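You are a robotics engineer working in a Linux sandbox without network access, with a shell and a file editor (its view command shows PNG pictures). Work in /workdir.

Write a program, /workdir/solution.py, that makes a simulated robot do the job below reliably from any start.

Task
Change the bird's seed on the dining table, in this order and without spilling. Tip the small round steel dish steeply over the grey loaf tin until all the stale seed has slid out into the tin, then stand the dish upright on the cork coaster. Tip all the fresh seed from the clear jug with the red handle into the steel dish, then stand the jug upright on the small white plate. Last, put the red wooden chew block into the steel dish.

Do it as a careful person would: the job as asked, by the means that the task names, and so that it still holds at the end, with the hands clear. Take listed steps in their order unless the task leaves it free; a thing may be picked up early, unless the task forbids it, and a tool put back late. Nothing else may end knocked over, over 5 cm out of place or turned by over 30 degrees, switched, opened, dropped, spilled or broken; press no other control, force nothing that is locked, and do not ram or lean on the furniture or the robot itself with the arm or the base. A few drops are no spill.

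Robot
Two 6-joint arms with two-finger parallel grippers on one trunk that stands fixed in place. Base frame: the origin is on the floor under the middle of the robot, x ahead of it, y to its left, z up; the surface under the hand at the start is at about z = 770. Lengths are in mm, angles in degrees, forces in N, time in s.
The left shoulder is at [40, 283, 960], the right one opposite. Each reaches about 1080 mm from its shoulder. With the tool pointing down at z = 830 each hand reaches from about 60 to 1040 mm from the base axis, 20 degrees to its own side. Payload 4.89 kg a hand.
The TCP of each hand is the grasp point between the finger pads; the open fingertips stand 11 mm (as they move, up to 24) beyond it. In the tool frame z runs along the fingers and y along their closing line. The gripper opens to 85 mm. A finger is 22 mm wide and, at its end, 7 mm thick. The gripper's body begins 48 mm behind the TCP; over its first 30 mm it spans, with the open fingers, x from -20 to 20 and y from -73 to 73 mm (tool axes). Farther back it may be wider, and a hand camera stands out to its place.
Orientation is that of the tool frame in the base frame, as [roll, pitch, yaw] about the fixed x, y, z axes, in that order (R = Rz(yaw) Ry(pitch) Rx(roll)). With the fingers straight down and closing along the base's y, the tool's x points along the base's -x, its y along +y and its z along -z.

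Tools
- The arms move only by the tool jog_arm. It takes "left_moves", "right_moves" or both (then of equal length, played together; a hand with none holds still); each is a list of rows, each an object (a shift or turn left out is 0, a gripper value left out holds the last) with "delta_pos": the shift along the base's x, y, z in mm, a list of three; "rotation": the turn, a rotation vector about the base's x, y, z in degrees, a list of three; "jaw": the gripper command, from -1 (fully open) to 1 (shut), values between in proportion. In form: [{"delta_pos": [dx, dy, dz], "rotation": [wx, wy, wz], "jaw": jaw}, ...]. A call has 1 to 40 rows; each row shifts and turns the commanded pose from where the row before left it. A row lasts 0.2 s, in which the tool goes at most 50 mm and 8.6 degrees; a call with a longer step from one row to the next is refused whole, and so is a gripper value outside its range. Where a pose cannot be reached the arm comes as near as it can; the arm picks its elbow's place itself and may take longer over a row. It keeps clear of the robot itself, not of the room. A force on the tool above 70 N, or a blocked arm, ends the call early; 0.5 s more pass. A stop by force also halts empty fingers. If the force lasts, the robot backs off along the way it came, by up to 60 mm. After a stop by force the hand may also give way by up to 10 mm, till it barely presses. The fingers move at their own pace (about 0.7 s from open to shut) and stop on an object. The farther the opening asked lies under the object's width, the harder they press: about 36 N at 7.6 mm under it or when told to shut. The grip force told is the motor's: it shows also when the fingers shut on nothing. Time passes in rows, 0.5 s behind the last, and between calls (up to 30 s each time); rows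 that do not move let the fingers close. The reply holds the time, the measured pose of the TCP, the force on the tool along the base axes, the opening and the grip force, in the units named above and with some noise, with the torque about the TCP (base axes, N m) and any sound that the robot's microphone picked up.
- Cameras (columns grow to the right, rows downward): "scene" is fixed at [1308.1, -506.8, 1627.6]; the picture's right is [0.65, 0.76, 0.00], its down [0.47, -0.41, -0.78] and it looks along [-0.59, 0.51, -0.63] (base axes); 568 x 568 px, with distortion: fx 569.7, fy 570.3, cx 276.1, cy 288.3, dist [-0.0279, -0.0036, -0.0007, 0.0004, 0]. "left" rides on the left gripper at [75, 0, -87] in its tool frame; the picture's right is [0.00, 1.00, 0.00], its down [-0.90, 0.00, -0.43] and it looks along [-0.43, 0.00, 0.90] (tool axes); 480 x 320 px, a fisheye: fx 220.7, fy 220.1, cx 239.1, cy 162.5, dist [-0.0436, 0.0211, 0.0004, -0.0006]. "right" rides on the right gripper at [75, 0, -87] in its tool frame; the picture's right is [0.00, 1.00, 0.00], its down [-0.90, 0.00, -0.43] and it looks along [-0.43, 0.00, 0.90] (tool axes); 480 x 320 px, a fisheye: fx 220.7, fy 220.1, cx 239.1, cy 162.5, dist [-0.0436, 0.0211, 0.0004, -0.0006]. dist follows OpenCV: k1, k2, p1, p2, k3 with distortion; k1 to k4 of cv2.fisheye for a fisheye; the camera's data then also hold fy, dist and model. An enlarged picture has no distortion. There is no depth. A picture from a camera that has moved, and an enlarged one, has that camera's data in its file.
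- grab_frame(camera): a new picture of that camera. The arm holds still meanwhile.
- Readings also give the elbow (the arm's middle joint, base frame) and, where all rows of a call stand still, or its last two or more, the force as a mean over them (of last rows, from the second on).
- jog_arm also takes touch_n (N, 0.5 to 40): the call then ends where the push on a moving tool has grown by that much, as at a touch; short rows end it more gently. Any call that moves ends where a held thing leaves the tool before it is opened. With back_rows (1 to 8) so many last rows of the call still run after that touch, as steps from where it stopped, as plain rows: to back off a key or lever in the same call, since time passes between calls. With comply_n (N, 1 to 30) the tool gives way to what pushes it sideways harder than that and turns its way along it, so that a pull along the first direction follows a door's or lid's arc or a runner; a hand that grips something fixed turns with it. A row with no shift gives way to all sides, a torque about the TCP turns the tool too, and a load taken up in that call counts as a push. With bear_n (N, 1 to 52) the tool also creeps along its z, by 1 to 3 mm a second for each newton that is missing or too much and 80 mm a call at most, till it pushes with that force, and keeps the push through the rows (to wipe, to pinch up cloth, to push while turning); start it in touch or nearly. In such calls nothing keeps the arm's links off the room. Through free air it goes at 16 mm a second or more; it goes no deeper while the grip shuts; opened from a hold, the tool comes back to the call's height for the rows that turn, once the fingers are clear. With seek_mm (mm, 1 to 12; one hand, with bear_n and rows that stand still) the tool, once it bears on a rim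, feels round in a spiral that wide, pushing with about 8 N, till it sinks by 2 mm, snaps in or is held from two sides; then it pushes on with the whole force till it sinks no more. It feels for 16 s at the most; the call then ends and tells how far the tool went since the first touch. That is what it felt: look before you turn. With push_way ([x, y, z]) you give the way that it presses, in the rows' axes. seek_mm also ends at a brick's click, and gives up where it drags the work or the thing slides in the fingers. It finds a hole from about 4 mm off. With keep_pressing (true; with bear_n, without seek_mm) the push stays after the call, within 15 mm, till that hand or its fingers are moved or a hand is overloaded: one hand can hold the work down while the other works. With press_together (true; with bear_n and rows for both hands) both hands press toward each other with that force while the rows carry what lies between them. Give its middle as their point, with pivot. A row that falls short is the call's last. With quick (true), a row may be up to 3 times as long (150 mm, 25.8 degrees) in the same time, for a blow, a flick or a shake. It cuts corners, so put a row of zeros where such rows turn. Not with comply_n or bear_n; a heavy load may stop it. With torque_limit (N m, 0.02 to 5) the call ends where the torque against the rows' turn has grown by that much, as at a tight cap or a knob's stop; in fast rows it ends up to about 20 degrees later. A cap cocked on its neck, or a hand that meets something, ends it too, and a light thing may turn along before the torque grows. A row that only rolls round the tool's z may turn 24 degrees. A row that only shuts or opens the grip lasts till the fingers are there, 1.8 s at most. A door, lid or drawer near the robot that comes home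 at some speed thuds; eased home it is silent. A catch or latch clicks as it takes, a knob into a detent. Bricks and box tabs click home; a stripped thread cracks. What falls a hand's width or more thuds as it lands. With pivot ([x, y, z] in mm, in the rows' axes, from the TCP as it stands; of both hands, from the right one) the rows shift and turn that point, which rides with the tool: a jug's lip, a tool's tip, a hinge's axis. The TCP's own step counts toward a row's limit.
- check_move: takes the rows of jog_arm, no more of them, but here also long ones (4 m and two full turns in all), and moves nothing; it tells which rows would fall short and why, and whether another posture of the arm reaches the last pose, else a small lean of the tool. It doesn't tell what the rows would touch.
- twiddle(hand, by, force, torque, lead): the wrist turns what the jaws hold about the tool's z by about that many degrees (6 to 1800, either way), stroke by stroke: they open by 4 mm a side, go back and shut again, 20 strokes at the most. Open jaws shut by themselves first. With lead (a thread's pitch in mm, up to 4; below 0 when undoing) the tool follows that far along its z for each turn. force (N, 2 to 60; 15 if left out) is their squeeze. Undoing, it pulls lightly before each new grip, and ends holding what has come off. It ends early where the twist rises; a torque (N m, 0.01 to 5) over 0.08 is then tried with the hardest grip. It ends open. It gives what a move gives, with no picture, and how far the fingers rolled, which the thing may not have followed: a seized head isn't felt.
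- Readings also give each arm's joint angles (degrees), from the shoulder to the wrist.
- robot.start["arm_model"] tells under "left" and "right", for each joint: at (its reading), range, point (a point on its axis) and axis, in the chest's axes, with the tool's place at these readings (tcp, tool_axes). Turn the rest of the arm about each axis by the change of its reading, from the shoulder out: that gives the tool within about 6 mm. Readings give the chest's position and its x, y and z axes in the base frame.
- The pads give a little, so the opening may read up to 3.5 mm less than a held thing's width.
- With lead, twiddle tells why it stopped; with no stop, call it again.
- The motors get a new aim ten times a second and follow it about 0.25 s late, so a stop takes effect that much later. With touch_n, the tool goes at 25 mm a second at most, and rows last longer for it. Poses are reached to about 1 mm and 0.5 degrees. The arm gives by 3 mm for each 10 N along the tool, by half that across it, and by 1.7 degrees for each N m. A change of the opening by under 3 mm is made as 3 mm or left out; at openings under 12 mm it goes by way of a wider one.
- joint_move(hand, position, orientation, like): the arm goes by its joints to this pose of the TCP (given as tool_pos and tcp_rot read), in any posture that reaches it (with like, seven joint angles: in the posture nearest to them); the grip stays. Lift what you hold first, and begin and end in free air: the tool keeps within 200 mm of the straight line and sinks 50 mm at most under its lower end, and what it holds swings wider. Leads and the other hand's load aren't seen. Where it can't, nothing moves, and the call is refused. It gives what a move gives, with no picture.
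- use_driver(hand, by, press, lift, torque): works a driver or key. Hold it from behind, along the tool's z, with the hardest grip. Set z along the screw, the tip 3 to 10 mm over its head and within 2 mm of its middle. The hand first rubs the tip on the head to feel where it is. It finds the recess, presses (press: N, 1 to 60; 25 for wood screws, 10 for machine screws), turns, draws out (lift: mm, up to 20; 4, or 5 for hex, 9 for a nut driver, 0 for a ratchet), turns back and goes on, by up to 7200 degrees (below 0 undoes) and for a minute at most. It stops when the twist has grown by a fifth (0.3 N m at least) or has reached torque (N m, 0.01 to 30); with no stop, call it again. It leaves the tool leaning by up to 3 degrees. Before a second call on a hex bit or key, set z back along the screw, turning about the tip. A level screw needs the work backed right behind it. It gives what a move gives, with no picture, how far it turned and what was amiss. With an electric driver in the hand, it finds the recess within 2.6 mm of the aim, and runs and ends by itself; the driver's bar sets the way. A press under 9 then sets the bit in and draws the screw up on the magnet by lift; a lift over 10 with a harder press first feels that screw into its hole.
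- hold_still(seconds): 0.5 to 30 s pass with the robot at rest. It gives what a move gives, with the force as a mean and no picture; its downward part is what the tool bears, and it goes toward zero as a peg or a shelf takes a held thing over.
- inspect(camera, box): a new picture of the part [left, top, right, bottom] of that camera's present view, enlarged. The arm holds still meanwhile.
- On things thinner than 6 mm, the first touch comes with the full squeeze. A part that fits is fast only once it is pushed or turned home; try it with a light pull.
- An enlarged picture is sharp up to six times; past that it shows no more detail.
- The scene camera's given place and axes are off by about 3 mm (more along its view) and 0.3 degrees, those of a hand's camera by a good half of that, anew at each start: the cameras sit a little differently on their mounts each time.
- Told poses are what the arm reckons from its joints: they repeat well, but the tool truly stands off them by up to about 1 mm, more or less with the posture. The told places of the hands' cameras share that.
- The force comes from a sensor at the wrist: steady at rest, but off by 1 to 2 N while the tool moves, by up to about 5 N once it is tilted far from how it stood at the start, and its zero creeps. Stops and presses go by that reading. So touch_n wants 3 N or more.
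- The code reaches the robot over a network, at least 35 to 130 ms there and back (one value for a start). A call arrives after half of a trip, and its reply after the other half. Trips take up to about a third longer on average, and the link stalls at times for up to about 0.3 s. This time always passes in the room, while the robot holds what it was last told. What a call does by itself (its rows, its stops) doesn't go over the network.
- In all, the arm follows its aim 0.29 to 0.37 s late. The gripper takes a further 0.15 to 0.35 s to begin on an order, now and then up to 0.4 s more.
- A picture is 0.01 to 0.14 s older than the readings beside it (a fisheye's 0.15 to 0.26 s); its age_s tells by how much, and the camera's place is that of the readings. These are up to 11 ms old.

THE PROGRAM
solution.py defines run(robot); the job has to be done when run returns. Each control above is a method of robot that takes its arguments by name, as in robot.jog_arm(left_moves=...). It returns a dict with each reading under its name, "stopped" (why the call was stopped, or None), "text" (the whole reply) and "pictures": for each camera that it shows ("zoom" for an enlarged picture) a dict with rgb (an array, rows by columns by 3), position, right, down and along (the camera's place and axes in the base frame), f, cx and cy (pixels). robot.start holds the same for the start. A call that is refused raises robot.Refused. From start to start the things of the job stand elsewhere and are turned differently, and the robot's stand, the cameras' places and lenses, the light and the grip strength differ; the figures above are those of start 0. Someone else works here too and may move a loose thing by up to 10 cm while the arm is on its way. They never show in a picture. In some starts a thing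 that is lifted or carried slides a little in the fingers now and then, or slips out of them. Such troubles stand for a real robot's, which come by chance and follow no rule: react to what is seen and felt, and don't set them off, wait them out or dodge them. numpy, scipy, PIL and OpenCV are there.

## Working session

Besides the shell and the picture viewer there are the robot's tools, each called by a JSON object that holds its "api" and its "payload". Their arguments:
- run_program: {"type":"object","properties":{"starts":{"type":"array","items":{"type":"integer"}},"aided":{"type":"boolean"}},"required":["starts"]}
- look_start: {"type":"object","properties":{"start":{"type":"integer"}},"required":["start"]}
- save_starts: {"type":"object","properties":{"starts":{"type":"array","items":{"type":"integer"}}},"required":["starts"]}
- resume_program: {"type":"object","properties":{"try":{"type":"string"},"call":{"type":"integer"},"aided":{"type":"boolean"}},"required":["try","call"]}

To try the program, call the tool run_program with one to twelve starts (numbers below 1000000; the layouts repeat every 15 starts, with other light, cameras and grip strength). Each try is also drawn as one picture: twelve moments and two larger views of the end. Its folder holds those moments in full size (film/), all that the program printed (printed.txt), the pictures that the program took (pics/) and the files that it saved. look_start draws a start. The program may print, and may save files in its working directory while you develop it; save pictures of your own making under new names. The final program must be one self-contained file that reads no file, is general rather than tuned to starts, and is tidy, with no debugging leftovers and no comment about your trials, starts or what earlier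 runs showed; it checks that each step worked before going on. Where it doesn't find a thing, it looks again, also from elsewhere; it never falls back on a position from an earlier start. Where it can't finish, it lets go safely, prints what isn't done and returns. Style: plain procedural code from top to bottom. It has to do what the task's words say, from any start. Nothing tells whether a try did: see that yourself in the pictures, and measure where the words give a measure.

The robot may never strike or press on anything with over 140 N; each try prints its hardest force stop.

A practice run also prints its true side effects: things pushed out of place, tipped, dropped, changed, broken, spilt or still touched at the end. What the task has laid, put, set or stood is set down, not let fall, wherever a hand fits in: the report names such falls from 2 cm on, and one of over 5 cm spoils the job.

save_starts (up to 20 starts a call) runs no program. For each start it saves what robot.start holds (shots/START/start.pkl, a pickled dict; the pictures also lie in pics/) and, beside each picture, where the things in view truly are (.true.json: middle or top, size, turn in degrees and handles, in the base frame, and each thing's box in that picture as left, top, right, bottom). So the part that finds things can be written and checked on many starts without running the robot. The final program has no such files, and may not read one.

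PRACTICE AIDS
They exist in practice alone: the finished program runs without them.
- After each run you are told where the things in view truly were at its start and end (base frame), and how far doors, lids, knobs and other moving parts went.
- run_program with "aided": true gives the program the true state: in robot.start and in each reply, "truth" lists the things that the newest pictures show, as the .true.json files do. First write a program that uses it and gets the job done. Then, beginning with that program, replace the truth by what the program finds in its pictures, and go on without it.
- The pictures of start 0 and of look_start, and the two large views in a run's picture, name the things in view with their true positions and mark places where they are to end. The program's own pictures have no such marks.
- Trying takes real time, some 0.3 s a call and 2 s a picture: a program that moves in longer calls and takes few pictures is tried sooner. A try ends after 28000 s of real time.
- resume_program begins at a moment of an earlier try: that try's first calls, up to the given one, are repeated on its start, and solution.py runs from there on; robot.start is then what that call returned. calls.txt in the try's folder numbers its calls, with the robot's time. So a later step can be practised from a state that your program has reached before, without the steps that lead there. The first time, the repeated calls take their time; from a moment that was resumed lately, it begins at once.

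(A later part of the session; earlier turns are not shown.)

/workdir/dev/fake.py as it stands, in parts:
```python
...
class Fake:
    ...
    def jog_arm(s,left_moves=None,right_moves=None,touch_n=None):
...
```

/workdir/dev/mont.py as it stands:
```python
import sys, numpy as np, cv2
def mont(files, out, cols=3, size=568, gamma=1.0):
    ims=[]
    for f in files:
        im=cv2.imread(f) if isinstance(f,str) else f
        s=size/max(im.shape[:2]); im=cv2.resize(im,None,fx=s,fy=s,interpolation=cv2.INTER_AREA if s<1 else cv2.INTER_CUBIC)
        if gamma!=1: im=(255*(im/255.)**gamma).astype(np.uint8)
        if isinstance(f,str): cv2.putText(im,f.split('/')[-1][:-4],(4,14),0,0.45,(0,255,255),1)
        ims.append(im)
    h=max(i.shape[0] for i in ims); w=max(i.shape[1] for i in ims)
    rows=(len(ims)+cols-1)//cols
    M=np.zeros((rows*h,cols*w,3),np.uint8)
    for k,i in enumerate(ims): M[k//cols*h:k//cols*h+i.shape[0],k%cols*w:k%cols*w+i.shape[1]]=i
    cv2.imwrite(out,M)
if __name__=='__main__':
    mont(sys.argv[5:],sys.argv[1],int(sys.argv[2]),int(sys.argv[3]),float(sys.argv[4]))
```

View /workdir/pics/m121.png

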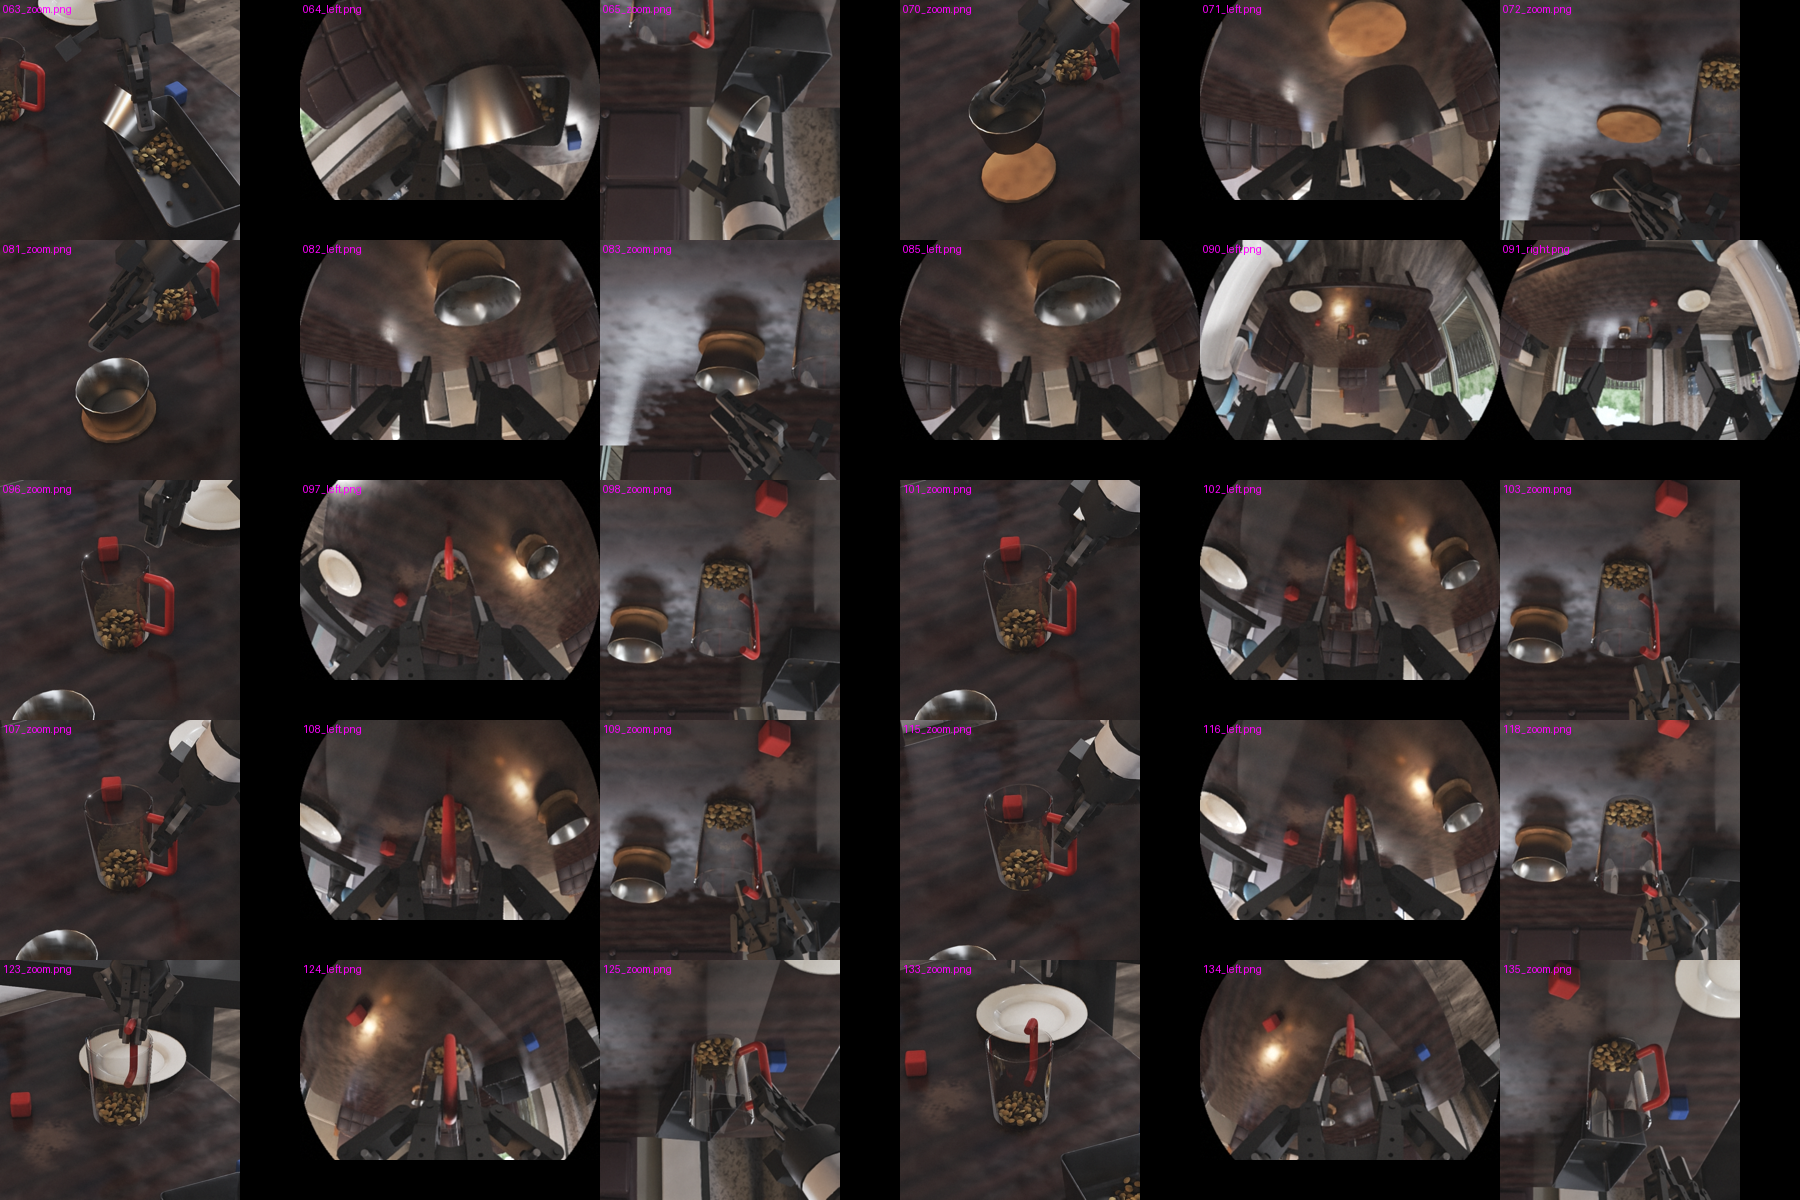

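{"api": "run_program", "payload": {"starts": [129,130,132,144,145,147,211,317,423,529,635,741]}}

```text
start 129: the program ran to its end; ended at 247 s after 146 calls; force stops 0; side effects: none; picture: runs/022_start129/film.png
truly, at the start (base frame, mm): bird seed cup middle [565.0, 128.0, 795.0], turned 114.0 degrees; loaf tin middle [842.0, 261.0, 802.0], turned -35.0 degrees; cork coaster middle [783.0, -62.0, 773.0], turned -143.0 degrees; measuring jug middle [602.0, -113.0, 830.0], turned 131.0 degrees; side plate middle [391.0, -190.0, 781.0], turned 130.0 degrees; wooden chew block middle [491.0, 53.0, 785.0], turned -22.0 degrees; wooden chew block middle [721.0, 226.0, 785.0], turned -135.0 degrees
truly, at the end (base frame, mm): bird seed cup middle [786.0, -61.0, 802.0], turned 175.0 degrees; loaf tin middle [842.0, 261.0, 802.0], turned -35.0 degrees; cork coaster middle [783.0, -62.0, 773.0], turned -143.0 degrees; measuring jug middle [368.0, -183.0, 835.0], turned 152.0 degrees; side plate middle [391.0, -190.0, 781.0], turned 130.0 degrees; wooden chew block middle [491.0, 53.0, 785.0], turned -22.0 degrees
next: tip the dish out into the tin
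next: tip the jug out into the dish
trouble: the left hand fell short of its aim
trouble: the left hand fell short of its aim
trouble: the left hand fell short of its aim
trouble: the left hand fell short of its aim
trouble: the left hand fell short of its aim
trouble: the left hand fell short of its aim
not done: put the red block into the dish

start 130: the program ran to its end; ended at 355 s after 233 calls; force stops 0; side effects: none; picture: runs/022_start130/film.png
truly, at the start (base frame, mm): bird seed cup middle [643.0, 197.0, 795.0], turned 108.0 degrees; loaf tin middle [969.0, 445.0, 802.0], turned -108.0 degrees; cork coaster middle [948.0, -16.0, 773.0], turned -50.0 degrees; measuring jug middle [791.0, -80.0, 830.0], turned -148.0 degrees; side plate middle [418.0, -62.0, 781.0], turned -146.0 degrees; wooden chew block middle [664.0, -5.0, 785.0], turned -9.0 degrees
truly, at the end (base frame, mm): bird seed cup middle [948.0, -14.0, 802.0], turned 75.0 degrees; loaf tin middle [969.0, 445.0, 802.0], turned -108.0 degrees; cork coaster middle [948.0, -15.0, 773.0], turned -50.0 degrees; measuring jug middle [400.0, -59.0, 835.0], turned 168.0 degrees; side plate middle [418.0, -62.0, 781.0], turned -146.0 degrees; wooden chew block middle [953.0, -10.0, 803.0], turned 53.0 degrees
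next: tip the dish out into the tin
next: tip the jug out into the dish
next: tip the jug out into the dish
next: put the red block into the dish
done

start 132: the program ran to its end; ended at 297 s after 195 calls; force stops 0; side effects: none; picture: runs/022_start132/film.png
truly, at the start (base frame, mm): bird seed cup middle [580.0, 130.0, 795.0], turned 149.0 degrees; loaf tin middle [973.0, 342.0, 802.0], turned -172.0 degrees; cork coaster middle [787.0, -103.0, 773.0], turned 129.0 degrees; measuring jug middle [630.0, -156.0, 830.0], turned -180.0 degrees; side plate middle [375.0, -192.0, 781.0], turned -137.0 degrees; wooden chew block middle [508.0, -12.0, 785.0], turned 106.0 degrees
truly, at the end (base frame, mm): bird seed cup middle [785.0, -102.0, 802.0], turned 118.0 degrees; loaf tin middle [973.0, 342.0, 802.0], turned -172.0 degrees; cork coaster middle [787.0, -103.0, 773.0], turned 129.0 degrees; measuring jug middle [365.0, -173.0, 835.0], turned 106.0 degrees; side plate middle [375.0, -192.0, 781.0], turned -137.0 degrees; wooden chew block middle [786.0, -118.0, 801.0], turned 179.0 degrees
next: tip the dish out into the tin
next: tip the jug out into the dish
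next: put the red block into the dish
done

start 144: the program ran to its end; ended at 290 s after 189 calls; force stops 0; side effects: none; picture: runs/022_start144/film.png
truly, at the start (base frame, mm): bird seed cup middle [565.0, 128.0, 795.0], turned 114.0 degrees; loaf tin middle [842.0, 261.0, 802.0], turned -35.0 degrees; cork coaster middle [783.0, -61.0, 773.0], turned -143.0 degrees; measuring jug middle [602.0, -113.0, 830.0], turned 131.0 degrees; side plate middle [391.0, -190.0, 781.0], turned 130.0 degrees; wooden chew block middle [491.0, 53.0, 785.0], turned -22.0 degrees
truly, at the end (base frame, mm): bird seed cup middle [780.0, -64.0, 802.0], turned 176.0 degrees; loaf tin middle [842.0, 261.0, 802.0], turned -35.0 degrees; cork coaster middle [783.0, -62.0, 773.0], turned -143.0 degrees; measuring jug middle [388.0, -172.0, 835.0], turned 98.0 degrees; side plate middle [391.0, -190.0, 781.0], turned 130.0 degrees; wooden chew block middle [778.0, -76.0, 803.0], turned -13.0 degrees
next: tip the dish out into the tin
next: tip the jug out into the dish
next: put the red block into the dish
done

start 145: the program ran to its end; ended at 407 s after 261 calls; force stops 0; side effects: none; picture: runs/022_start145/film.png
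truly, at the start (base frame, mm): bird seed cup middle [643.0, 197.0, 795.0], turned 108.0 degrees; loaf tin middle [969.0, 445.0, 802.0], turned -108.0 degrees; cork coaster middle [948.0, -16.0, 773.0], turned -50.0 degrees; measuring jug middle [791.0, -80.0, 830.0], turned -148.0 degrees; side plate middle [418.0, -62.0, 781.0], turned -146.0 degrees; wooden chew block middle [664.0, -5.0, 785.0], turned -9.0 degrees
truly, at the end (base frame, mm): bird seed cup middle [945.0, -18.0, 802.0], turned 76.0 degrees; loaf tin middle [969.0, 445.0, 802.0], turned -108.0 degrees; cork coaster middle [948.0, -16.0, 773.0], turned -50.0 degrees; measuring jug middle [399.0, -60.0, 835.0], turned 168.0 degrees; side plate middle [418.0, -62.0, 781.0], turned -146.0 degrees; wooden chew block middle [953.0, -29.0, 802.0], turned 50.0 degrees
next: tip the dish out into the tin
next: tip the jug out into the dish
next: tip the jug out into the dish
next: put the red block into the dish
trouble: the red block has slipped out of the fingers
trouble: stopped in row 1 (left hand): the held thing left the tool; the commanded pose is now the measured one
next: put the red block into the dish
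done

start 147: the program ran to its end; ended at 300 s after 189 calls; force stops 0; side effects: none; picture: runs/022_start147/film.png
truly, at the start (base frame, mm): bird seed cup middle [580.0, 130.0, 795.0], turned 149.0 degrees; loaf tin middle [973.0, 342.0, 802.0], turned -172.0 degrees; cork coaster middle [787.0, -102.0, 773.0], turned 129.0 degrees; measuring jug middle [630.0, -155.0, 830.0], turned -180.0 degrees; side plate middle [375.0, -192.0, 781.0], turned -137.0 degrees; wooden chew block middle [508.0, -12.0, 785.0], turned 106.0 degrees; wooden chew block middle [721.0, 226.0, 785.0], turned -135.0 degrees
truly, at the end (base frame, mm): bird seed cup middle [786.0, -106.0, 802.0], turned 114.0 degrees; loaf tin middle [973.0, 342.0, 802.0], turned -172.0 degrees; cork coaster middle [787.0, -102.0, 773.0], turned 129.0 degrees; measuring jug middle [372.0, -173.0, 835.0], turned 112.0 degrees; side plate middle [375.0, -192.0, 781.0], turned -137.0 degrees; wooden chew block middle [783.0, -108.0, 804.0], turned 108.0 degrees
next: tip the dish out into the tin
next: tip the jug out into the dish
next: put the red block into the dish
done

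start 211: the program ran to its end; ended at 774 s after 495 calls; force stops 0; side effects: measuring jug tipped; picture: runs/022_start211/film.png
truly, at the start (base frame, mm): bird seed cup middle [634.0, 98.0, 795.0], turned 143.0 degrees; loaf tin middle [910.0, 234.0, 802.0], turned 33.0 degrees; cork coaster middle [1017.0, -61.0, 773.0], turned -53.0 degrees; measuring jug middle [810.0, -39.0, 830.0], turned 80.0 degrees; side plate middle [465.0, 0.0, 781.0], turned 35.0 degrees; wooden chew block middle [641.0, -139.0, 785.0], turned -162.0 degrees; wooden chew block middle [721.0, 226.0, 785.0], turned -135.0 degrees
truly, at the end (base frame, mm): bird seed cup middle [1014.0, -64.0, 802.0], turned 116.0 degrees; loaf tin middle [910.0, 234.0, 802.0], turned 33.0 degrees; cork coaster middle [1017.0, -61.0, 773.0], turned -53.0 degrees; measuring jug middle [925.0, 22.0, 802.0], turned 142.0 degrees; side plate middle [465.0, 0.0, 781.0], turned 35.0 degrees; wooden chew block middle [641.0, -139.0, 785.0], turned -162.0 degrees
next: tip the dish out into the tin
next: tip the jug out into the dish
next: tip the jug out into the dish
trouble: the jug keeps sliding, or its target keeps moving
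next: tip the jug out into the dish
next: tip the jug out into the dish
trouble: the jug keeps sliding, or its target keeps moving
next: tip the jug out into the dish
trouble: no clear way to carry the jug
trouble: no clear way to carry the jug
trouble: cannot find the jug
trouble: cannot find the jug
trouble: cannot find the jug
trouble: cannot find the jug
not done: put the jug on the plate; put the red block into the dish

start 317: the program ran to its end; ended at 353 s after 239 calls; force stops 0; side effects: none; picture: runs/022_start317/film.png
truly, at the start (base frame, mm): bird seed cup middle [379.0, 606.0, 795.0], turned -147.0 degrees; loaf tin middle [398.0, 832.0, 802.0], turned -172.0 degrees; cork coaster middle [773.0, 720.0, 773.0], turned -73.0 degrees; measuring jug middle [732.0, 501.0, 830.0], turned -33.0 degrees; side plate middle [447.0, 190.0, 781.0], turned 9.0 degrees; wooden chew block middle [440.0, 429.0, 785.0], turned -77.0 degrees
truly, at the end (base frame, mm): bird seed cup middle [772.0, 720.0, 802.0], turned -43.0 degrees; loaf tin middle [398.0, 832.0, 802.0], turned -172.0 degrees; cork coaster middle [773.0, 720.0, 773.0], turned -73.0 degrees; measuring jug middle [450.0, 217.0, 835.0], turned 85.0 degrees; side plate middle [447.0, 190.0, 781.0], turned 9.0 degrees; wooden chew block middle [776.0, 723.0, 803.0], turned -119.0 degrees
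next: tip the dish out into the tin
next: tip the jug out into the dish
next: tip the jug out into the dish
next: put the red block into the dish
done

start 423: the program ran to its end; ended at 433 s after 270 calls; force stops 0; side effects: none; picture: runs/022_start423/film.png
truly, at the start (base frame, mm): bird seed cup middle [708.0, 137.0, 795.0], turned -1.0 degrees; loaf tin middle [995.0, 347.0, 802.0], turned -119.0 degrees; cork coaster middle [900.0, -133.0, 773.0], turned 15.0 degrees; measuring jug middle [682.0, -52.0, 830.0], turned -126.0 degrees; side plate middle [389.0, -86.0, 781.0], turned 65.0 degrees; wooden chew block middle [536.0, -172.0, 785.0], turned -29.0 degrees; wooden chew block middle [757.0, 262.0, 785.0], turned -135.0 degrees
truly, at the end (base frame, mm): bird seed cup middle [898.0, -130.0, 802.0], turned -41.0 degrees; loaf tin middle [995.0, 347.0, 802.0], turned -119.0 degrees; cork coaster middle [900.0, -133.0, 773.0], turned 15.0 degrees; measuring jug middle [402.0, -69.0, 835.0], turned 48.0 degrees; side plate middle [389.0, -86.0, 781.0], turned 65.0 degrees; wooden chew block middle [901.0, -133.0, 805.0], turned -127.0 degrees
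next: tip the dish out into the tin
next: tip the jug out into the dish
trouble: stopped in row 5 (right hand): the held thing left the tool; the commanded pose is now the measured one
trouble: the jug has slipped out of the fingers
next: tip the jug out into the dish
next: tip the jug out into the dish
next: put the red block into the dish
done

start 529: the program ran to its end; ended at 295 s after 193 calls; force stops 0; side effects: none; picture: runs/022_start529/film.png
truly, at the start (base frame, mm): bird seed cup middle [662.0, 146.0, 795.0], turned 87.0 degrees; loaf tin middle [819.0, 348.0, 802.0], turned 163.0 degrees; cork coaster middle [795.0, 51.0, 773.0], turned 174.0 degrees; measuring jug middle [595.0, -120.0, 830.0], turned -180.0 degrees; side plate middle [320.0, -88.0, 781.0], turned 50.0 degrees; wooden chew block middle [522.0, -42.0, 785.0], turned 133.0 degrees; wooden chew block middle [686.0, 262.0, 785.0], turned -135.0 degrees
truly, at the end (base frame, mm): bird seed cup middle [794.0, 48.0, 802.0], turned 159.0 degrees; loaf tin middle [819.0, 348.0, 802.0], turned 163.0 degrees; cork coaster middle [795.0, 51.0, 773.0], turned 174.0 degrees; measuring jug middle [332.0, -77.0, 835.0], turned 39.0 degrees; side plate middle [320.0, -88.0, 781.0], turned 50.0 degrees; wooden chew block middle [793.0, 38.0, 802.0], turned -173.0 degrees
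next: tip the dish out into the tin
next: tip the jug out into the dish
trouble: stopped in row 10 (left hand): the held thing left the tool; the commanded pose is now the measured one
trouble: the jug has slipped out of the fingers
next: put the red block into the dish
done

start 635: the program ran to its end; ended at 294 s after 190 calls; force stops 0; side effects: none; picture: runs/022_start635/film.png
truly, at the start (base frame, mm): bird seed cup middle [530.0, 104.0, 795.0], turned 15.0 degrees; loaf tin middle [957.0, 395.0, 802.0], turned -17.0 degrees; cork coaster middle [931.0, -28.0, 773.0], turned -77.0 degrees; measuring jug middle [625.0, -4.0, 830.0], turned 41.0 degrees; side plate middle [374.0, -8.0, 781.0], turned 60.0 degrees; wooden chew block middle [773.0, 22.0, 785.0], turned -116.0 degrees; wooden chew block middle [721.0, 297.0, 785.0], turned -135.0 degrees
truly, at the end (base frame, mm): bird seed cup middle [931.0, -31.0, 802.0], turned 69.0 degrees; loaf tin middle [957.0, 395.0, 802.0], turned -17.0 degrees; cork coaster middle [931.0, -27.0, 773.0], turned -77.0 degrees; measuring jug middle [388.0, 9.0, 835.0], turned 48.0 degrees; side plate middle [374.0, -8.0, 781.0], turned 60.0 degrees; wooden chew block middle [933.0, -29.0, 803.0], turned -111.0 degrees
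next: tip the dish out into the tin
next: tip the jug out into the dish
next: put the red block into the dish
done

start 741: the program ran to its end; ended at 309 s after 195 calls; force stops 0; side effects: none; picture: runs/022_start741/film.png
truly, at the start (base frame, mm): bird seed cup middle [653.0, 105.0, 795.0], turned -24.0 degrees; loaf tin middle [875.0, 376.0, 802.0], turned 164.0 degrees; cork coaster middle [866.0, 73.0, 773.0], turned -28.0 degrees; measuring jug middle [630.0, -156.0, 830.0], turned -180.0 degrees; side plate middle [396.0, -61.0, 781.0], turned -134.0 degrees; wooden chew block middle [600.0, -23.0, 785.0], turned 42.0 degrees; wooden chew block middle [721.0, 226.0, 785.0], turned -135.0 degrees
truly, at the end (base frame, mm): bird seed cup middle [866.0, 73.0, 802.0], turned -14.0 degrees; loaf tin middle [875.0, 376.0, 802.0], turned 164.0 degrees; cork coaster middle [866.0, 73.0, 773.0], turned -28.0 degrees; measuring jug middle [410.0, -44.0, 835.0], turned 49.0 degrees; side plate middle [396.0, -61.0, 781.0], turned -134.0 degrees; wooden chew block middle [863.0, 57.0, 802.0], turned 81.0 degrees
next: tip the dish out into the tin
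next: tip the jug out into the dish
next: put the red block into the dish
done
```

```bash
cd /workdir && ls runs/022_start129 && tail -40 runs/022_start129/calls.txt | cut -c1-400
```

```text
calls.txt
film
film.png
pics
printed.txt
solution.py
107 182.4 s jog_arm
108 183.4 s hold_still
109 184.5 s hold_still
110 184.5 s inspect
111 184.6 s grab_frame
112 184.7 s inspect
113 196.3 s jog_arm
114 198.0 s jog_arm
115 199.1 s hold_still
116 201.6 s jog_arm
117 203.2 s hold_still
118 204.2 s hold_still
119 208.5 s jog_arm
120 209.6 s hold_still
121 210.6 s hold_still
122 210.7 s inspect
123 210.7 s grab_frame
124 210.8 s inspect
125 219.6 s jog_arm
126 220.6 s hold_still
127 221.7 s hold_still
128 221.7 s inspect
129 221.8 s grab_frame
130 221.8 s inspect
131 226.3 s jog_arm
132 229.9 s jog_arm
133 231.4 s jog_arm
134 233.9 s jog_arm
135 235.6 s jog_arm
136 236.7 s hold_still
137 238.2 s jog_arm
138 239.3 s hold_still
139 240.2 s jog_arm
140 241.3 s hold_still
141 242.2 s jog_arm
142 243.2 s hold_still
143 244.3 s jog_arm
144 245.3 s hold_still
145 246.3 s jog_arm
146 247.3 s hold_still
```

View /workdir/runs/022_start129/film.png

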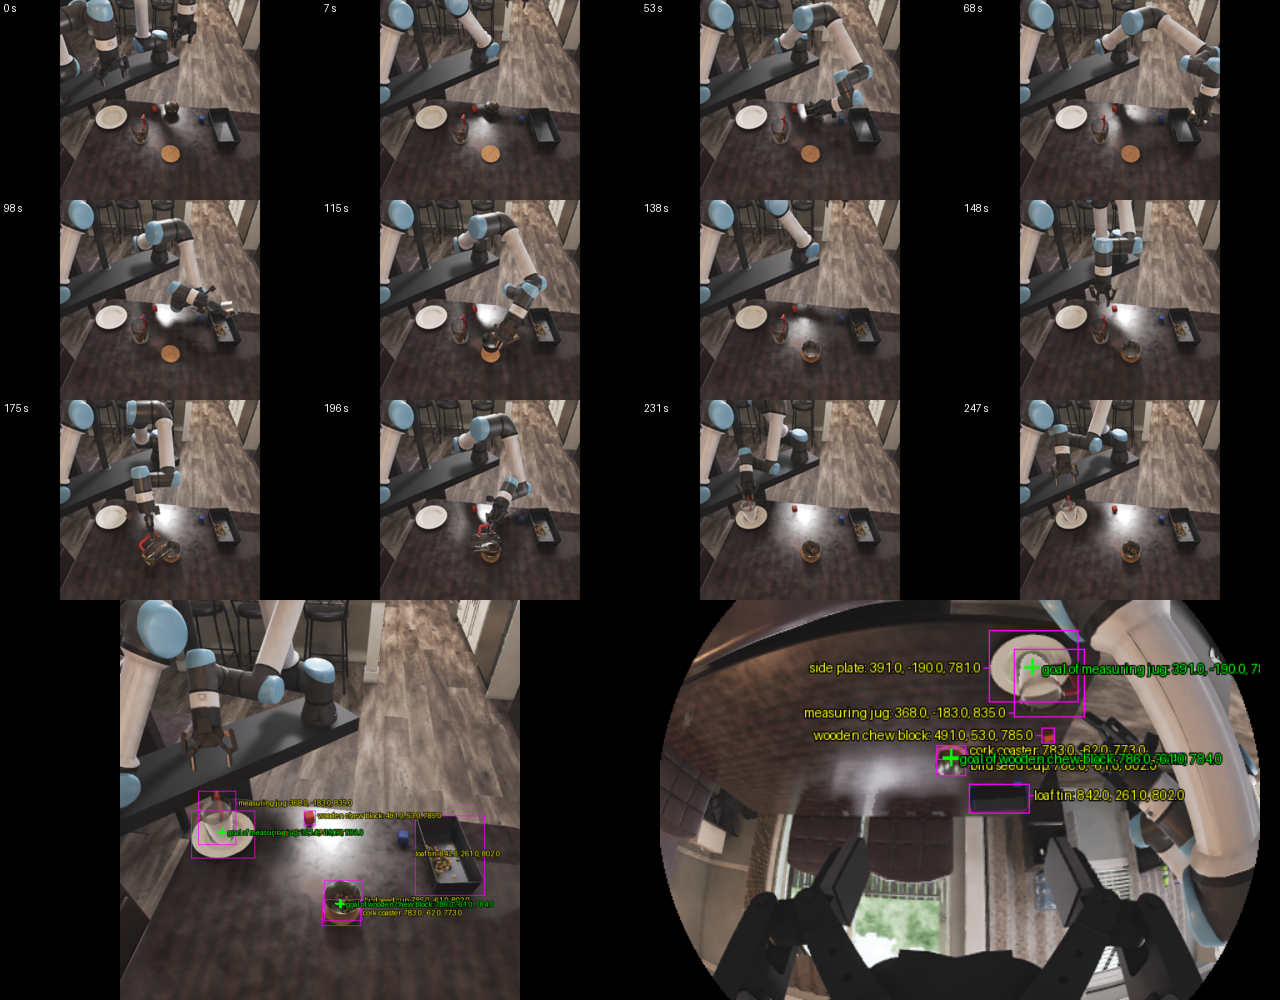

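View /workdir/runs/022_start211/film.png

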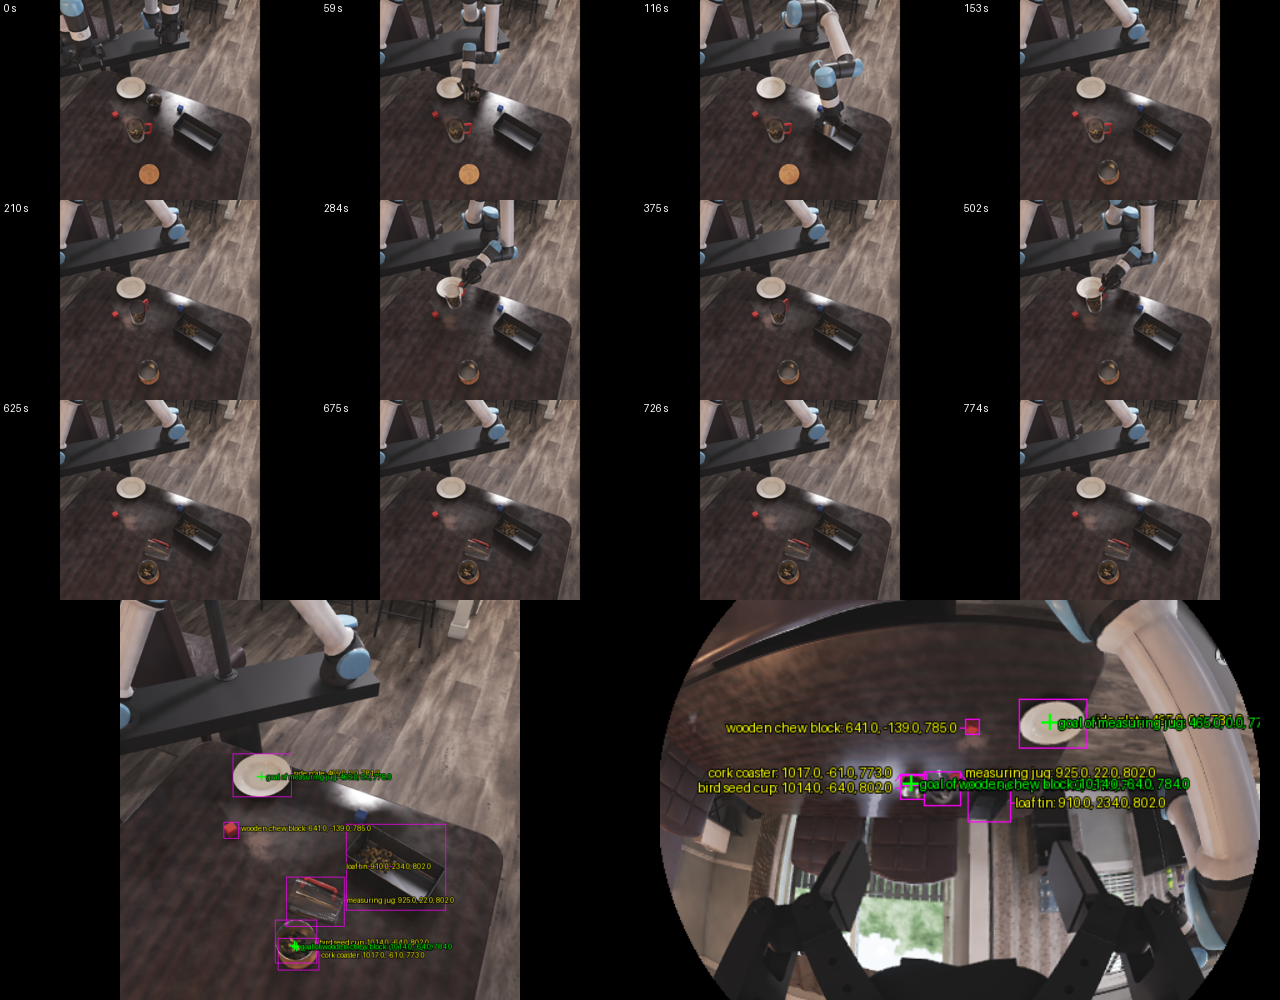

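```bash
cd /workdir && sed -n 720,790p solution.py; cat dev/lib.py; cat dev/logger.py; cat dev/check.py; ls dev dev/parts
```

```text
    agree = (cos * (dv * dv - du * du) - sin * 2 * du * dv) / (du * du + dv * dv + 1e-12)
    seen = sample(picture["clear"], here)
    fit = (agree * seen).sum(1) / (seen.sum(1) + 1e-3)
    spots = project(picture, placed(poses, spots_of(name)))
    shown = sample(picture["clear"], spots)
    tint = ((sample(maps[colour, blur], spots) * shown).sum(1) + 0.25) / (shown.sum(1) + 0.5)
    return ((fit + 0.3 * (colour in ("red", "blue"))) * tint - 0.2) * seen.mean(1)


def offset_likeness(picture, name, poses, offset, step):
    """Every camera sits a little off its mount, so the poses are tried at offsets across its view.

    Returns the scores (offsets by poses), the offsets, and how firmly this camera tells a place.
    """
    sight = poses[len(poses) // 2, :3, 3] + SHAPES[name]["height"] / 2 * UP - picture["position"]
    across = np.linalg.svd(sight[None])[2][1:]
    error = 1.3 + 0.0042 * np.linalg.norm(sight)
    offsets = (across @ offset + step * np.array(list(itertools.product(range(-2, 3), repeat=2)))) @ across
    scores = likeness(picture, name, shifted(poses, offsets[:, None]).reshape(-1, 4, 4), max(step, 2))
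    unlikely = 0.01 * (offsets ** 2).sum(1, keepdims=True) / (error ** 2 + step ** 2)
    return scores.reshape(len(offsets), -1) - unlikely, offsets, across.T @ across / error ** 2


def refine(pictures, name, where):
    """Put an upright thing where the cameras' lines of sight to it cross: (evidence, pose, error)."""
    shape = SHAPES[name]
    angles = np.arange(-2, 3.0) if shape["symmetry"] else np.zeros(1)
    angles *= np.degrees(1 / (1.3 * shape["radius"] + 1.5 * shape["core"][0]))
    seen_at = np.zeros((len(pictures), 3))
    for step in (6, 4, 2, 1):
        poses = where @ standing([0, 0, 0], step * angles)
        views = [offset_likeness(picture, name, poses, offset, step) for picture, offset in zip(pictures, seen_at)]
        totals = sum(scores.max(0) for scores, _, _ in views) - 0.001 * step * abs(angles)
        best = totals.argmax()
        seen_at = np.array([offsets[scores[:, best].argmax()] for scores, offsets, _ in views])
        weights = np.array([ramp(scores[:, best].max(), 0, 0.3) * weight for scores, _, weight in views])
        firmness = weights.sum(0) + np.diag([0.005, 0.005, 100])
        shift = np.linalg.solve(firmness, np.einsum("nij,nj->i", weights, seen_at))
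        where, seen_at = shifted(poses[best], shift), seen_at - shift
    return totals.max(), where, np.linalg.eigvalsh(firmness)[0] ** -0.5


def unhidden(job, name, pictures):
    """The pictures, less what is held and what is taller than the thing and may stand before it."""
    seat = SEATS.get(name, [None])[0]
    before = {other: where for other, where in job["things"].items()
              if other != seat and SHAPES[other]["height"] > SHAPES[name]["height"]}
    if job["held"]:
        hand, held, grip = job["held"]
        before[held] = tool_pose(job, hand) @ np.linalg.inv(grip)
    solids = [solid for other, where in before.items() for solid in solids_of(other, where)]
    return [covered(picture, solids) for picture in pictures]


def free_spots(job, name, low, high):
    """A grid of places for a thing's foot, on the table or on its seat, where nothing else stands."""
    things = job["things"]
    spots = np.array([(*spot, TABLE) for spot in itertools.product(*map(np.arange, low, high, (12, 12)))])
    seat, rise, _ = SEATS.get(name, (None, 0, 0))
    if seat in things:
        seated = np.linalg.norm(spots[:, :2] - things[seat][:2, 3], axis=1) < SHAPES[seat]["radius"]
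        spots[seated, 2] = things[seat][2, 3] + rise
    if name != "dish":
        return spots
    held = [job["held"][1]] if job["held"] else []
    others = room_model(things, ["dish", "coaster", "red block", "blue block", *held])
    return spots[clearance(spots, others["boxes"][1:]) > SHAPES[name]["radius"] / 2]


def find(job, name, pictures, low, high):
    """Search a rectangle of the table for a thing, note its pose, and tell whether it was found."""
import glob, json, pickle, time, sys, os
def load(ns, upto='99'):
    for f in sorted(glob.glob('/workdir/dev/parts/*.py')):
        if os.path.basename(f)[:2] <= upto: exec(compile(open(f).read(), f, 'exec'), ns)
def true_things(ns, lst):
    np=ns['np']; out={}
    names={'bird seed cup':'dish','loaf tin':'tin','cork coaster':'coaster','measuring jug':'jug','side plate':'plate'}
    for t in lst:
        n=names.get(t['name']) or ('blue block' if 'red block' in out else 'red block')
        c=np.array(t['centre'],float); c[2]=t['foot_top_z'][0]
        c+=ns['heading'](np.float64(t['yaw']))*{'dish':-2,'jug':-21}.get(n,0)
        out[n]=ns['standing'](c,float(t['yaw']))
    return out
def layout(ns, s):
    lst=[]
    for st in (s,s+15):
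        for c in ('scene','left','right'):
            f=f'/workdir/shots/{st}/pics/000_{c}.true.json'
            if os.path.exists(f):
                for t in json.load(open(f))['things']:
                    if not any(u['centre']==t['centre'] for u in lst): lst.append(t)
    return true_things(ns,lst)
def overlay(ns,p,items,centre,half_mm=110,size=400,label=''):
    np=ns['np']; cv2=ns['cv2']
    u,v=ns['project'](p,np.asarray(centre,float)); half=min(half_mm*p['f']/np.linalg.norm(centre-p['position']),170); k=size/2/half
    M=np.array([[k,0,size/2-k*u],[0,k,size/2-k*v]],float)
    im=cv2.warpAffine(p['rgb'][:,:,::-1].copy(),M,(size,size),flags=cv2.INTER_CUBIC); im=(255*(im/255.)**0.75).astype(np.uint8)
    if 'clear' in p:
        m=cv2.warpAffine(p['clear'],M,(size,size)); im[...,0]=np.where(m<.5,np.minimum(im[...,0].astype(int)+70,255),im[...,0])
    for n,T,col in items:
        eye=ns['placed'](np.linalg.inv(T),p['position'][None])
        P=np.vstack([ns['edges_of'](n,eye,48)[0][0],ns['spots_of'](n)[:None if n=='jug' else 0]])
        a,b=ns['project'](p,ns['placed'](T,P))
        for x,y in zip(a,b): cv2.circle(im,(int((k*(x-u)+size/2)*8),int((k*(y-v)+size/2)*8)),9,col,-1,cv2.LINE_AA,3)
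    cv2.putText(im,label,(4,14),0,0.45,(0,255,255),1)
    return im
def log_truth(ns,e):
    """true poses from a log entry, matched to the names by the program's own belief"""
    np=ns['np']; out={}
    names={'bird seed cup':'dish','loaf tin':'tin','cork coaster':'coaster','measuring jug':'jug','side plate':'plate'}
    blocks=[t for t in e['truth'] if 'block' in t['name']]
    for t in e['truth']:
        n=names.get(t['name'])
        if n is None:
            if t not in blocks: continue
            n='red block' if t is blocks[0] else 'blue block'
            if 'blue block' in e['things']: n='blue block' if np.linalg.norm(e['things']['blue block'][:2,3]-t['centre'][:2])<25 else 'red block'
        if t['tilt']>12 and 'block' not in n: continue
        c=np.array(t['centre'],float); c[2]=t['foot_top_z'][0]
        c+=ns['heading'](np.float64(t['yaw']))*{'dish':-2,'jug':-21}.get(n,0)
        out[n]=ns['standing'](c,float(t['yaw']))
    return out
_LOGS={}
def get_log(run):
    if run not in _LOGS: _LOGS[run]=pickle.load(open(sorted(glob.glob(f'/workdir/runs/*start{run}/log.pkl'))[-1] if '_' not in run else f'/workdir/runs/{run}/log.pkl','rb'))
    return _LOGS[run]
def truth_of(ns,e,name):
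    np=ns['np']; names={'bird seed cup':'dish','loaf tin':'tin','cork coaster':'coaster','measuring jug':'jug','side plate':'plate'}
    c=[t for t in e['truth'] if names.get(t['name'],'block')==name.split()[-1]]
    if 'block' in name:
        blue=[t for t in c if np.linalg.norm(np.array(t['centre'][:2])-min([(721,226),(350,720),(686,262),(757,262)],key=lambda b:np.linalg.norm(np.array(t['centre'][:2])-b)))<3]
        if name=='blue block': c=blue
        else:
            c=[t for t in c if not any(t is b for b in blue)]
            if len(c)>1 and name in e['things']: c=[min(c,key=lambda t:np.linalg.norm(np.array(t['centre'])-e['things'][name][:3,3]))]
    if not c: return None
    t=c[0]; p=np.array(t['centre'],float); p[2]=t['foot_top_z'][0] if 'block' not in name else p[2]-15
    p+=ns['heading'](np.float64(t['yaw']))*{'dish':-2,'jug':-21}.get(name,0)
    return ns['standing'](p,float(t['yaw']))
def replay(ns,e):
    job=dict(reading=e['reading'],things=dict(e['things']),errors=dict(e['errors']),held=e['held'],dbg=[])
    return job,[ns['prepared'](job,p) for c,p in e['pics'].items()]
def load_pic(ns,f):
    np=ns['np']; p=json.load(open(f[:-3]+'json')); p={k:(np.array(v,float) if k in('position','right','down','along') else v) for k,v in p.items()}
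    p['rgb']=ns['cv2'].imread(f)[:,:,::-1].copy(); return p
def cam_pose(ns,p): return ns['pose'](p['position'],ns['np'].column_stack([p['right'],p['down'],p['along']]))
def moment(ns,run,n,hand,width=11.5):
    """job stub and pictures for the look whose picture of that hand has number n"""
    np=ns['np']; d=sorted(glob.glob(f'/workdir/runs/*start{run}'))[-1]+'/pics/' if '_' not in run else f'/workdir/runs/{run}/pics/'
    C0=cam_pose(ns,load_pic(ns,d+f'000_{hand}.png')); R0=np.diag([-1.,1,-1])
    mount=ns['pose'](np.array([75.,0,-87]),R0.T@C0[:3,:3])
    own=load_pic(ns,d+f'{n:03d}_{hand}.png'); tool=cam_pose(ns,own)@np.linalg.inv(mount)
    first=n-1 if hand=='left' else n-2
    pics=[load_pic(ns,f) for k in range(first,first+3) for f in glob.glob(d+f'{k:03d}_*.png')]
    other='right' if hand=='left' else 'left'; rd={}
    for h,T in ((hand,tool),(other,ns['lookouts'](other)[0])):
        rd[h+'_tool_pos']=T[:3,3]; rd[h+'_tcp_rot']=ns['Rotation'].from_matrix(T[:3,:3]).as_euler('xyz',degrees=True); rd[h+'_grip_width']=width if h==hand else 85
    job=dict(reading=rd,things={},errors={},held=None)
    return job,[ns['prepared'](job,p) for p in pics]

# ---- practice logging
import pickle, time as _time
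_L=dict(log=[],truth=[],t=0)
class _Proxy:
    def __init__(s,r): s._r=r; s.start=r.start; s.Refused=r.Refused
    def __getattr__(s,k):
        f=getattr(s._r,k)
        def g(**a):
            out=f(**a)
            if k in('grab_frame','inspect'): _L['truth']+=[t for t in out.get('truth',[]) if not any(t['centre']==u['centre'] for u in _L['truth'])]
            if k=='jog_arm' and out['stopped'] and 'as was asked' in out['stopped']: _L['touch']=out
            return out
        return g
_NAMES={'bird seed cup':'dish','loaf tin':'tin','cork coaster':'coaster','measuring jug':'jug','side plate':'plate'}
def _true(name,near):
    c=[t for t in _L['truth'] if _NAMES.get(t['name'],'block')==name.split()[-1]]
    if not c: return None,None
    t=min(c,key=lambda t:np.linalg.norm(np.array(t['centre'])-near[:3,3]))
    p=np.array(t['centre'],float); p[2]=t['foot_top_z'][0]; p+=heading(np.float64(t['yaw']))*{'dish':-2,'jug':-21}.get(name,0)
    return standing(p,float(t['yaw'])),t
_look,_find,_gas,_run,_plan,_refine,_seed=look,find,grip_as_seen,run,plan_carry,refine,seed_left
def look(job,spot=None,span=0,cameras=("scene","left","right")):
    import sys
    _L['truth']=[]; _L['job']=job
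    pics=_look(job,spot,span,cameras); f=sys._getframe(1); name=f.f_locals.get('name')
    if f.f_code.co_name=='look_at': f=f.f_back
    _L['log'].append(dict(tag=f.f_code.co_name,name=name,caller=f.f_back.f_code.co_name,
        pics={('scene' if np.linalg.norm(p['position']-job['robot'].start['pictures']['scene']['position'])<20 else min(SIDE,key=lambda h:np.linalg.norm(tool_pose(job,h)[:3,3]-p['position']))):{k:v for k,v in p.items() if k not in('maps','clear')} for p in pics},
        truth=_L['truth'],things=dict(job['things']),errors=dict(job['errors']),held=job['held'],reading={k:v for k,v in job['reading'].items() if k not in('pictures','text','truth')}))
    return pics
def refine(*a):
    r=_refine(*a); _L['fits'].append(r); return r
def find(job,name,pictures,low,high):
    _L['fits']=fits=[]; ok=_find(job,name,pictures,low,high); sc,W,_=max(fits,key=lambda f:f[0])
    T,t=_true(name,W); e=_L['log'][-1]; alt=max([f[0] for f in fits if distance(f[1],W)>25],default=0)
    kept=job['things'].get(name,W); err=distance(kept,T,2) if T is not None else -1
    sym=SHAPES[name]['symmetry']; dy=(turn_between(T,kept)[2]+sym/2)%sym-sym/2 if sym and T is not None else 0
    if name=='blue block' and ok: return ok
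    if not ok or err>6.5 or sc<0.45 or alt>0.75*sc or abs(dy)>7:
        print(f"   {len(_L['log'])-1} t{job['reading']['time_s']:.0f} {e['tag']} {name} sc {sc:.2f} alt {alt:.2f} err {err:.1f} (new {distance(W,T,2) if T is not None else -1:.1f}) yaw {dy:.0f} s {job['errors'].get(name,0):.1f}"+(f" TILT {t['tilt']}" if t and t['tilt']>4 else ''))
    return ok
def grip_as_seen(job,pictures):
    hand,name,grip=job['held']; new=_gas(job,pictures); tool=tool_pose(job,hand); V=tool@np.linalg.inv(new); T,t=_true(name,V)
    c=placed(V,np.array([[21 if name=='jug' else 0,0,SHAPES[name]['height']/2]]))[0]; ch=np.linalg.norm(turn_between(grip,new)); sl=distance(grip,new)
    if ch+sl>0.1 or (t and (np.linalg.norm(np.array(t['centre'])-c)>6 or abs(t['tilt']-tilt_of(V))>5)):
        print(f"   {len(_L['log'])-1} t{job['reading']['time_s']:.0f} held {name} swing {ch:.0f} slide {sl:.0f} w {job['reading'][hand+'_grip_width']}", *(('left off (tool)',np.round(tool[:3,:3].T@(np.array(t['centre'])-c)),'tilt',t['tilt'],round(tilt_of(V))) if t else ()))
    return new
def seed_left(job,hand,name):
    r=_seed(job,hand,name)
    if r: print('   SEED LEFT',name)
    return r
def plan_carry(name,things,pour):
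    t0=_time.process_time(); r=_plan(name,things,pour)
    print(f"   t{_L['job']['reading']['time_s']:.0f} plan {r[0]} grip {np.round(r[1][:3,3])} lean {np.degrees(np.arccos(-r[1][2,2])):.0f} pour {r[3]} stop {None if r[4] is None else np.round(r[4][:2,3])} cpu {_time.process_time()-t0:.0f}")
    return r
def run(robot):
    try: _run(_Proxy(robot))
    finally: pickle.dump(_L['log'],open('log.pkl','wb'))
import sys,glob,re,json; sys.path.insert(0,'dev')
import numpy as np, cv2
from mont import mont
ims=[]
for run in sys.argv[1:]:
    d=sorted(glob.glob(f'runs/*start{run}'))[-1]
    fs=sorted(glob.glob(d+'/pics/*.png'),key=lambda f:int(f.split('/')[-1].split('_')[0])); num=[int(f.split('/')[-1].split('_')[0]) for f in fs]
    solo=[f for f,n in zip(fs,num) if n and n-1 not in num and n+1 not in num and 'zoom' not in f]
    last=[f for f in fs if 'zoom' not in f and 'scene' not in f][-3]
    row=[]
    for f in (solo[:1]+solo[-1:]+[last]):
        im=cv2.imread(f)[10:290,100:380]; row.append(im)
    z=[f for f in fs if 'zoom' in f and np.linalg.norm(np.array(json.load(open(f[:-3]+'json'))['position'])-json.load(open(d+'/pics/000_scene.json'))['position'])<5]
    row.append(cv2.imread(z[-1])); row.append(cv2.imread([f for f in fs if 'scene' in f][-1]))
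    row=[(255*(cv2.resize(i,(290,290),interpolation=cv2.INTER_CUBIC)/255.)**.75).astype(np.uint8) for i in row]
    cv2.putText(row[0],run,(4,16),0,.6,(0,255,255),2); ims+=row
mont(ims,'pics/m.png',5,290)
dev:
aided.py
base.py
check.py
dbg1.txt
est.py
exp1.py
exp2.py
exphead.py
fake.py
lib.py
logger.py
mkbench.py
mont.py
parts
parts_v0
parts_v1
parts_v2
parts_v3
show.py
sol_v3.py
sol_v4.py
sol_v5.py
swing.txt
t1.py
t10.py
t11.py
t12.py
t13.py
t14.py
t15.py
t16.py
t17.py
t18.py
t19.py
t2.py
t20.py
t21.py
t22.py
t23.py
t24.py
t25.py
t26.py
t27.py
t28.py
t29.py
t3.py
t30.py
t31.py
t32.py
t33.py
t34.py
t35.py
t36.py
t37.py
t38.py
t39.py
t4.py
t40.py
t5.py
t6.py
t7.py
t8.py
t9.py

dev/parts:
10_head.py
20_plan.py
25_move.py
30_see.py
50_task.py
```

```bash
cd /workdir && cat > solution.py <<'E'
def run(robot):
    s = robot.start
    print(s["text"])
    r = robot.check_move(left_moves=[{"delta_pos":[0,0,40]}]); print(r["text"])
    r = robot.jog_arm(left_moves=[{"delta_pos":[0,0,10]}]*4); print(r["text"])
E
cat dev/mont.py; python3 - <<'E'
import glob,os
fs=sorted(glob.glob('/workdir/runs/022_start211/pics/*.png'),key=lambda f:int(os.path.basename(f).split('_')[0]))
print(' '.join(os.path.basename(f)[:-4] for f in fs if 'zoom' not in f))
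E
```

```text
import sys, numpy as np, cv2
def mont(files, out, cols=3, size=568, gamma=1.0):
    ims=[]
    for f in files:
        im=cv2.imread(f) if isinstance(f,str) else f
        s=size/max(im.shape[:2]); im=cv2.resize(im,None,fx=s,fy=s,interpolation=cv2.INTER_AREA if s<1 else cv2.INTER_CUBIC)
        if gamma!=1: im=(255*(im/255.)**gamma).astype(np.uint8)
        if isinstance(f,str): cv2.putText(im,f.split('/')[-1][:-4],(4,14),0,0.45,(0,255,255),1)
        ims.append(im)
    h=max(i.shape[0] for i in ims); w=max(i.shape[1] for i in ims)
    rows=(len(ims)+cols-1)//cols
    M=np.zeros((rows*h,cols*w,3),np.uint8)
    for k,i in enumerate(ims): M[k//cols*h:k//cols*h+i.shape[0],k%cols*w:k%cols*w+i.shape[1]]=i
    cv2.imwrite(out,M)
if __name__=='__main__':
    mont(sys.argv[5:],sys.argv[1],int(sys.argv[2]),int(sys.argv[3]),float(sys.argv[4]))
000_scene 000_left 000_right 005_scene 006_left 007_right 013_left 019_left 025_left 034_left 041_left 048_left 055_left 070_left 077_left 088_left 091_left 095_scene 096_left 097_right 103_left 108_left 114_left 122_left 129_left 139_left 144_scene 145_left 146_right 151_left 157_left 162_left 171_left 177_left 184_left 190_left 197_left 202_left 209_left 215_left 225_left 229_scene 230_left 231_right 236_left 242_left 247_left 255_left 262_left 271_left 276_scene 277_left 278_right 283_left 288_left 293_left 302_left 308_left 315_left 321_left 327_left 333_left 339_left 349_left 353_scene 354_left 355_right 360_left 365_left 370_left 379_left 385_left 391_left 398_left 409_left 415_left 421_scene 422_left 423_right 431_scene 432_left 433_right 441_scene 442_left 443_right 449_scene 450_left 451_right 459_scene 460_left 461_right 469_scene 470_left 471_right 477_scene 478_left 479_right 487_scene 488_left 489_right 497_scene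 498_left 499_right 505_scene 506_left 507_right 515_scene 516_left 517_right 525_scene 526_left 527_right
```

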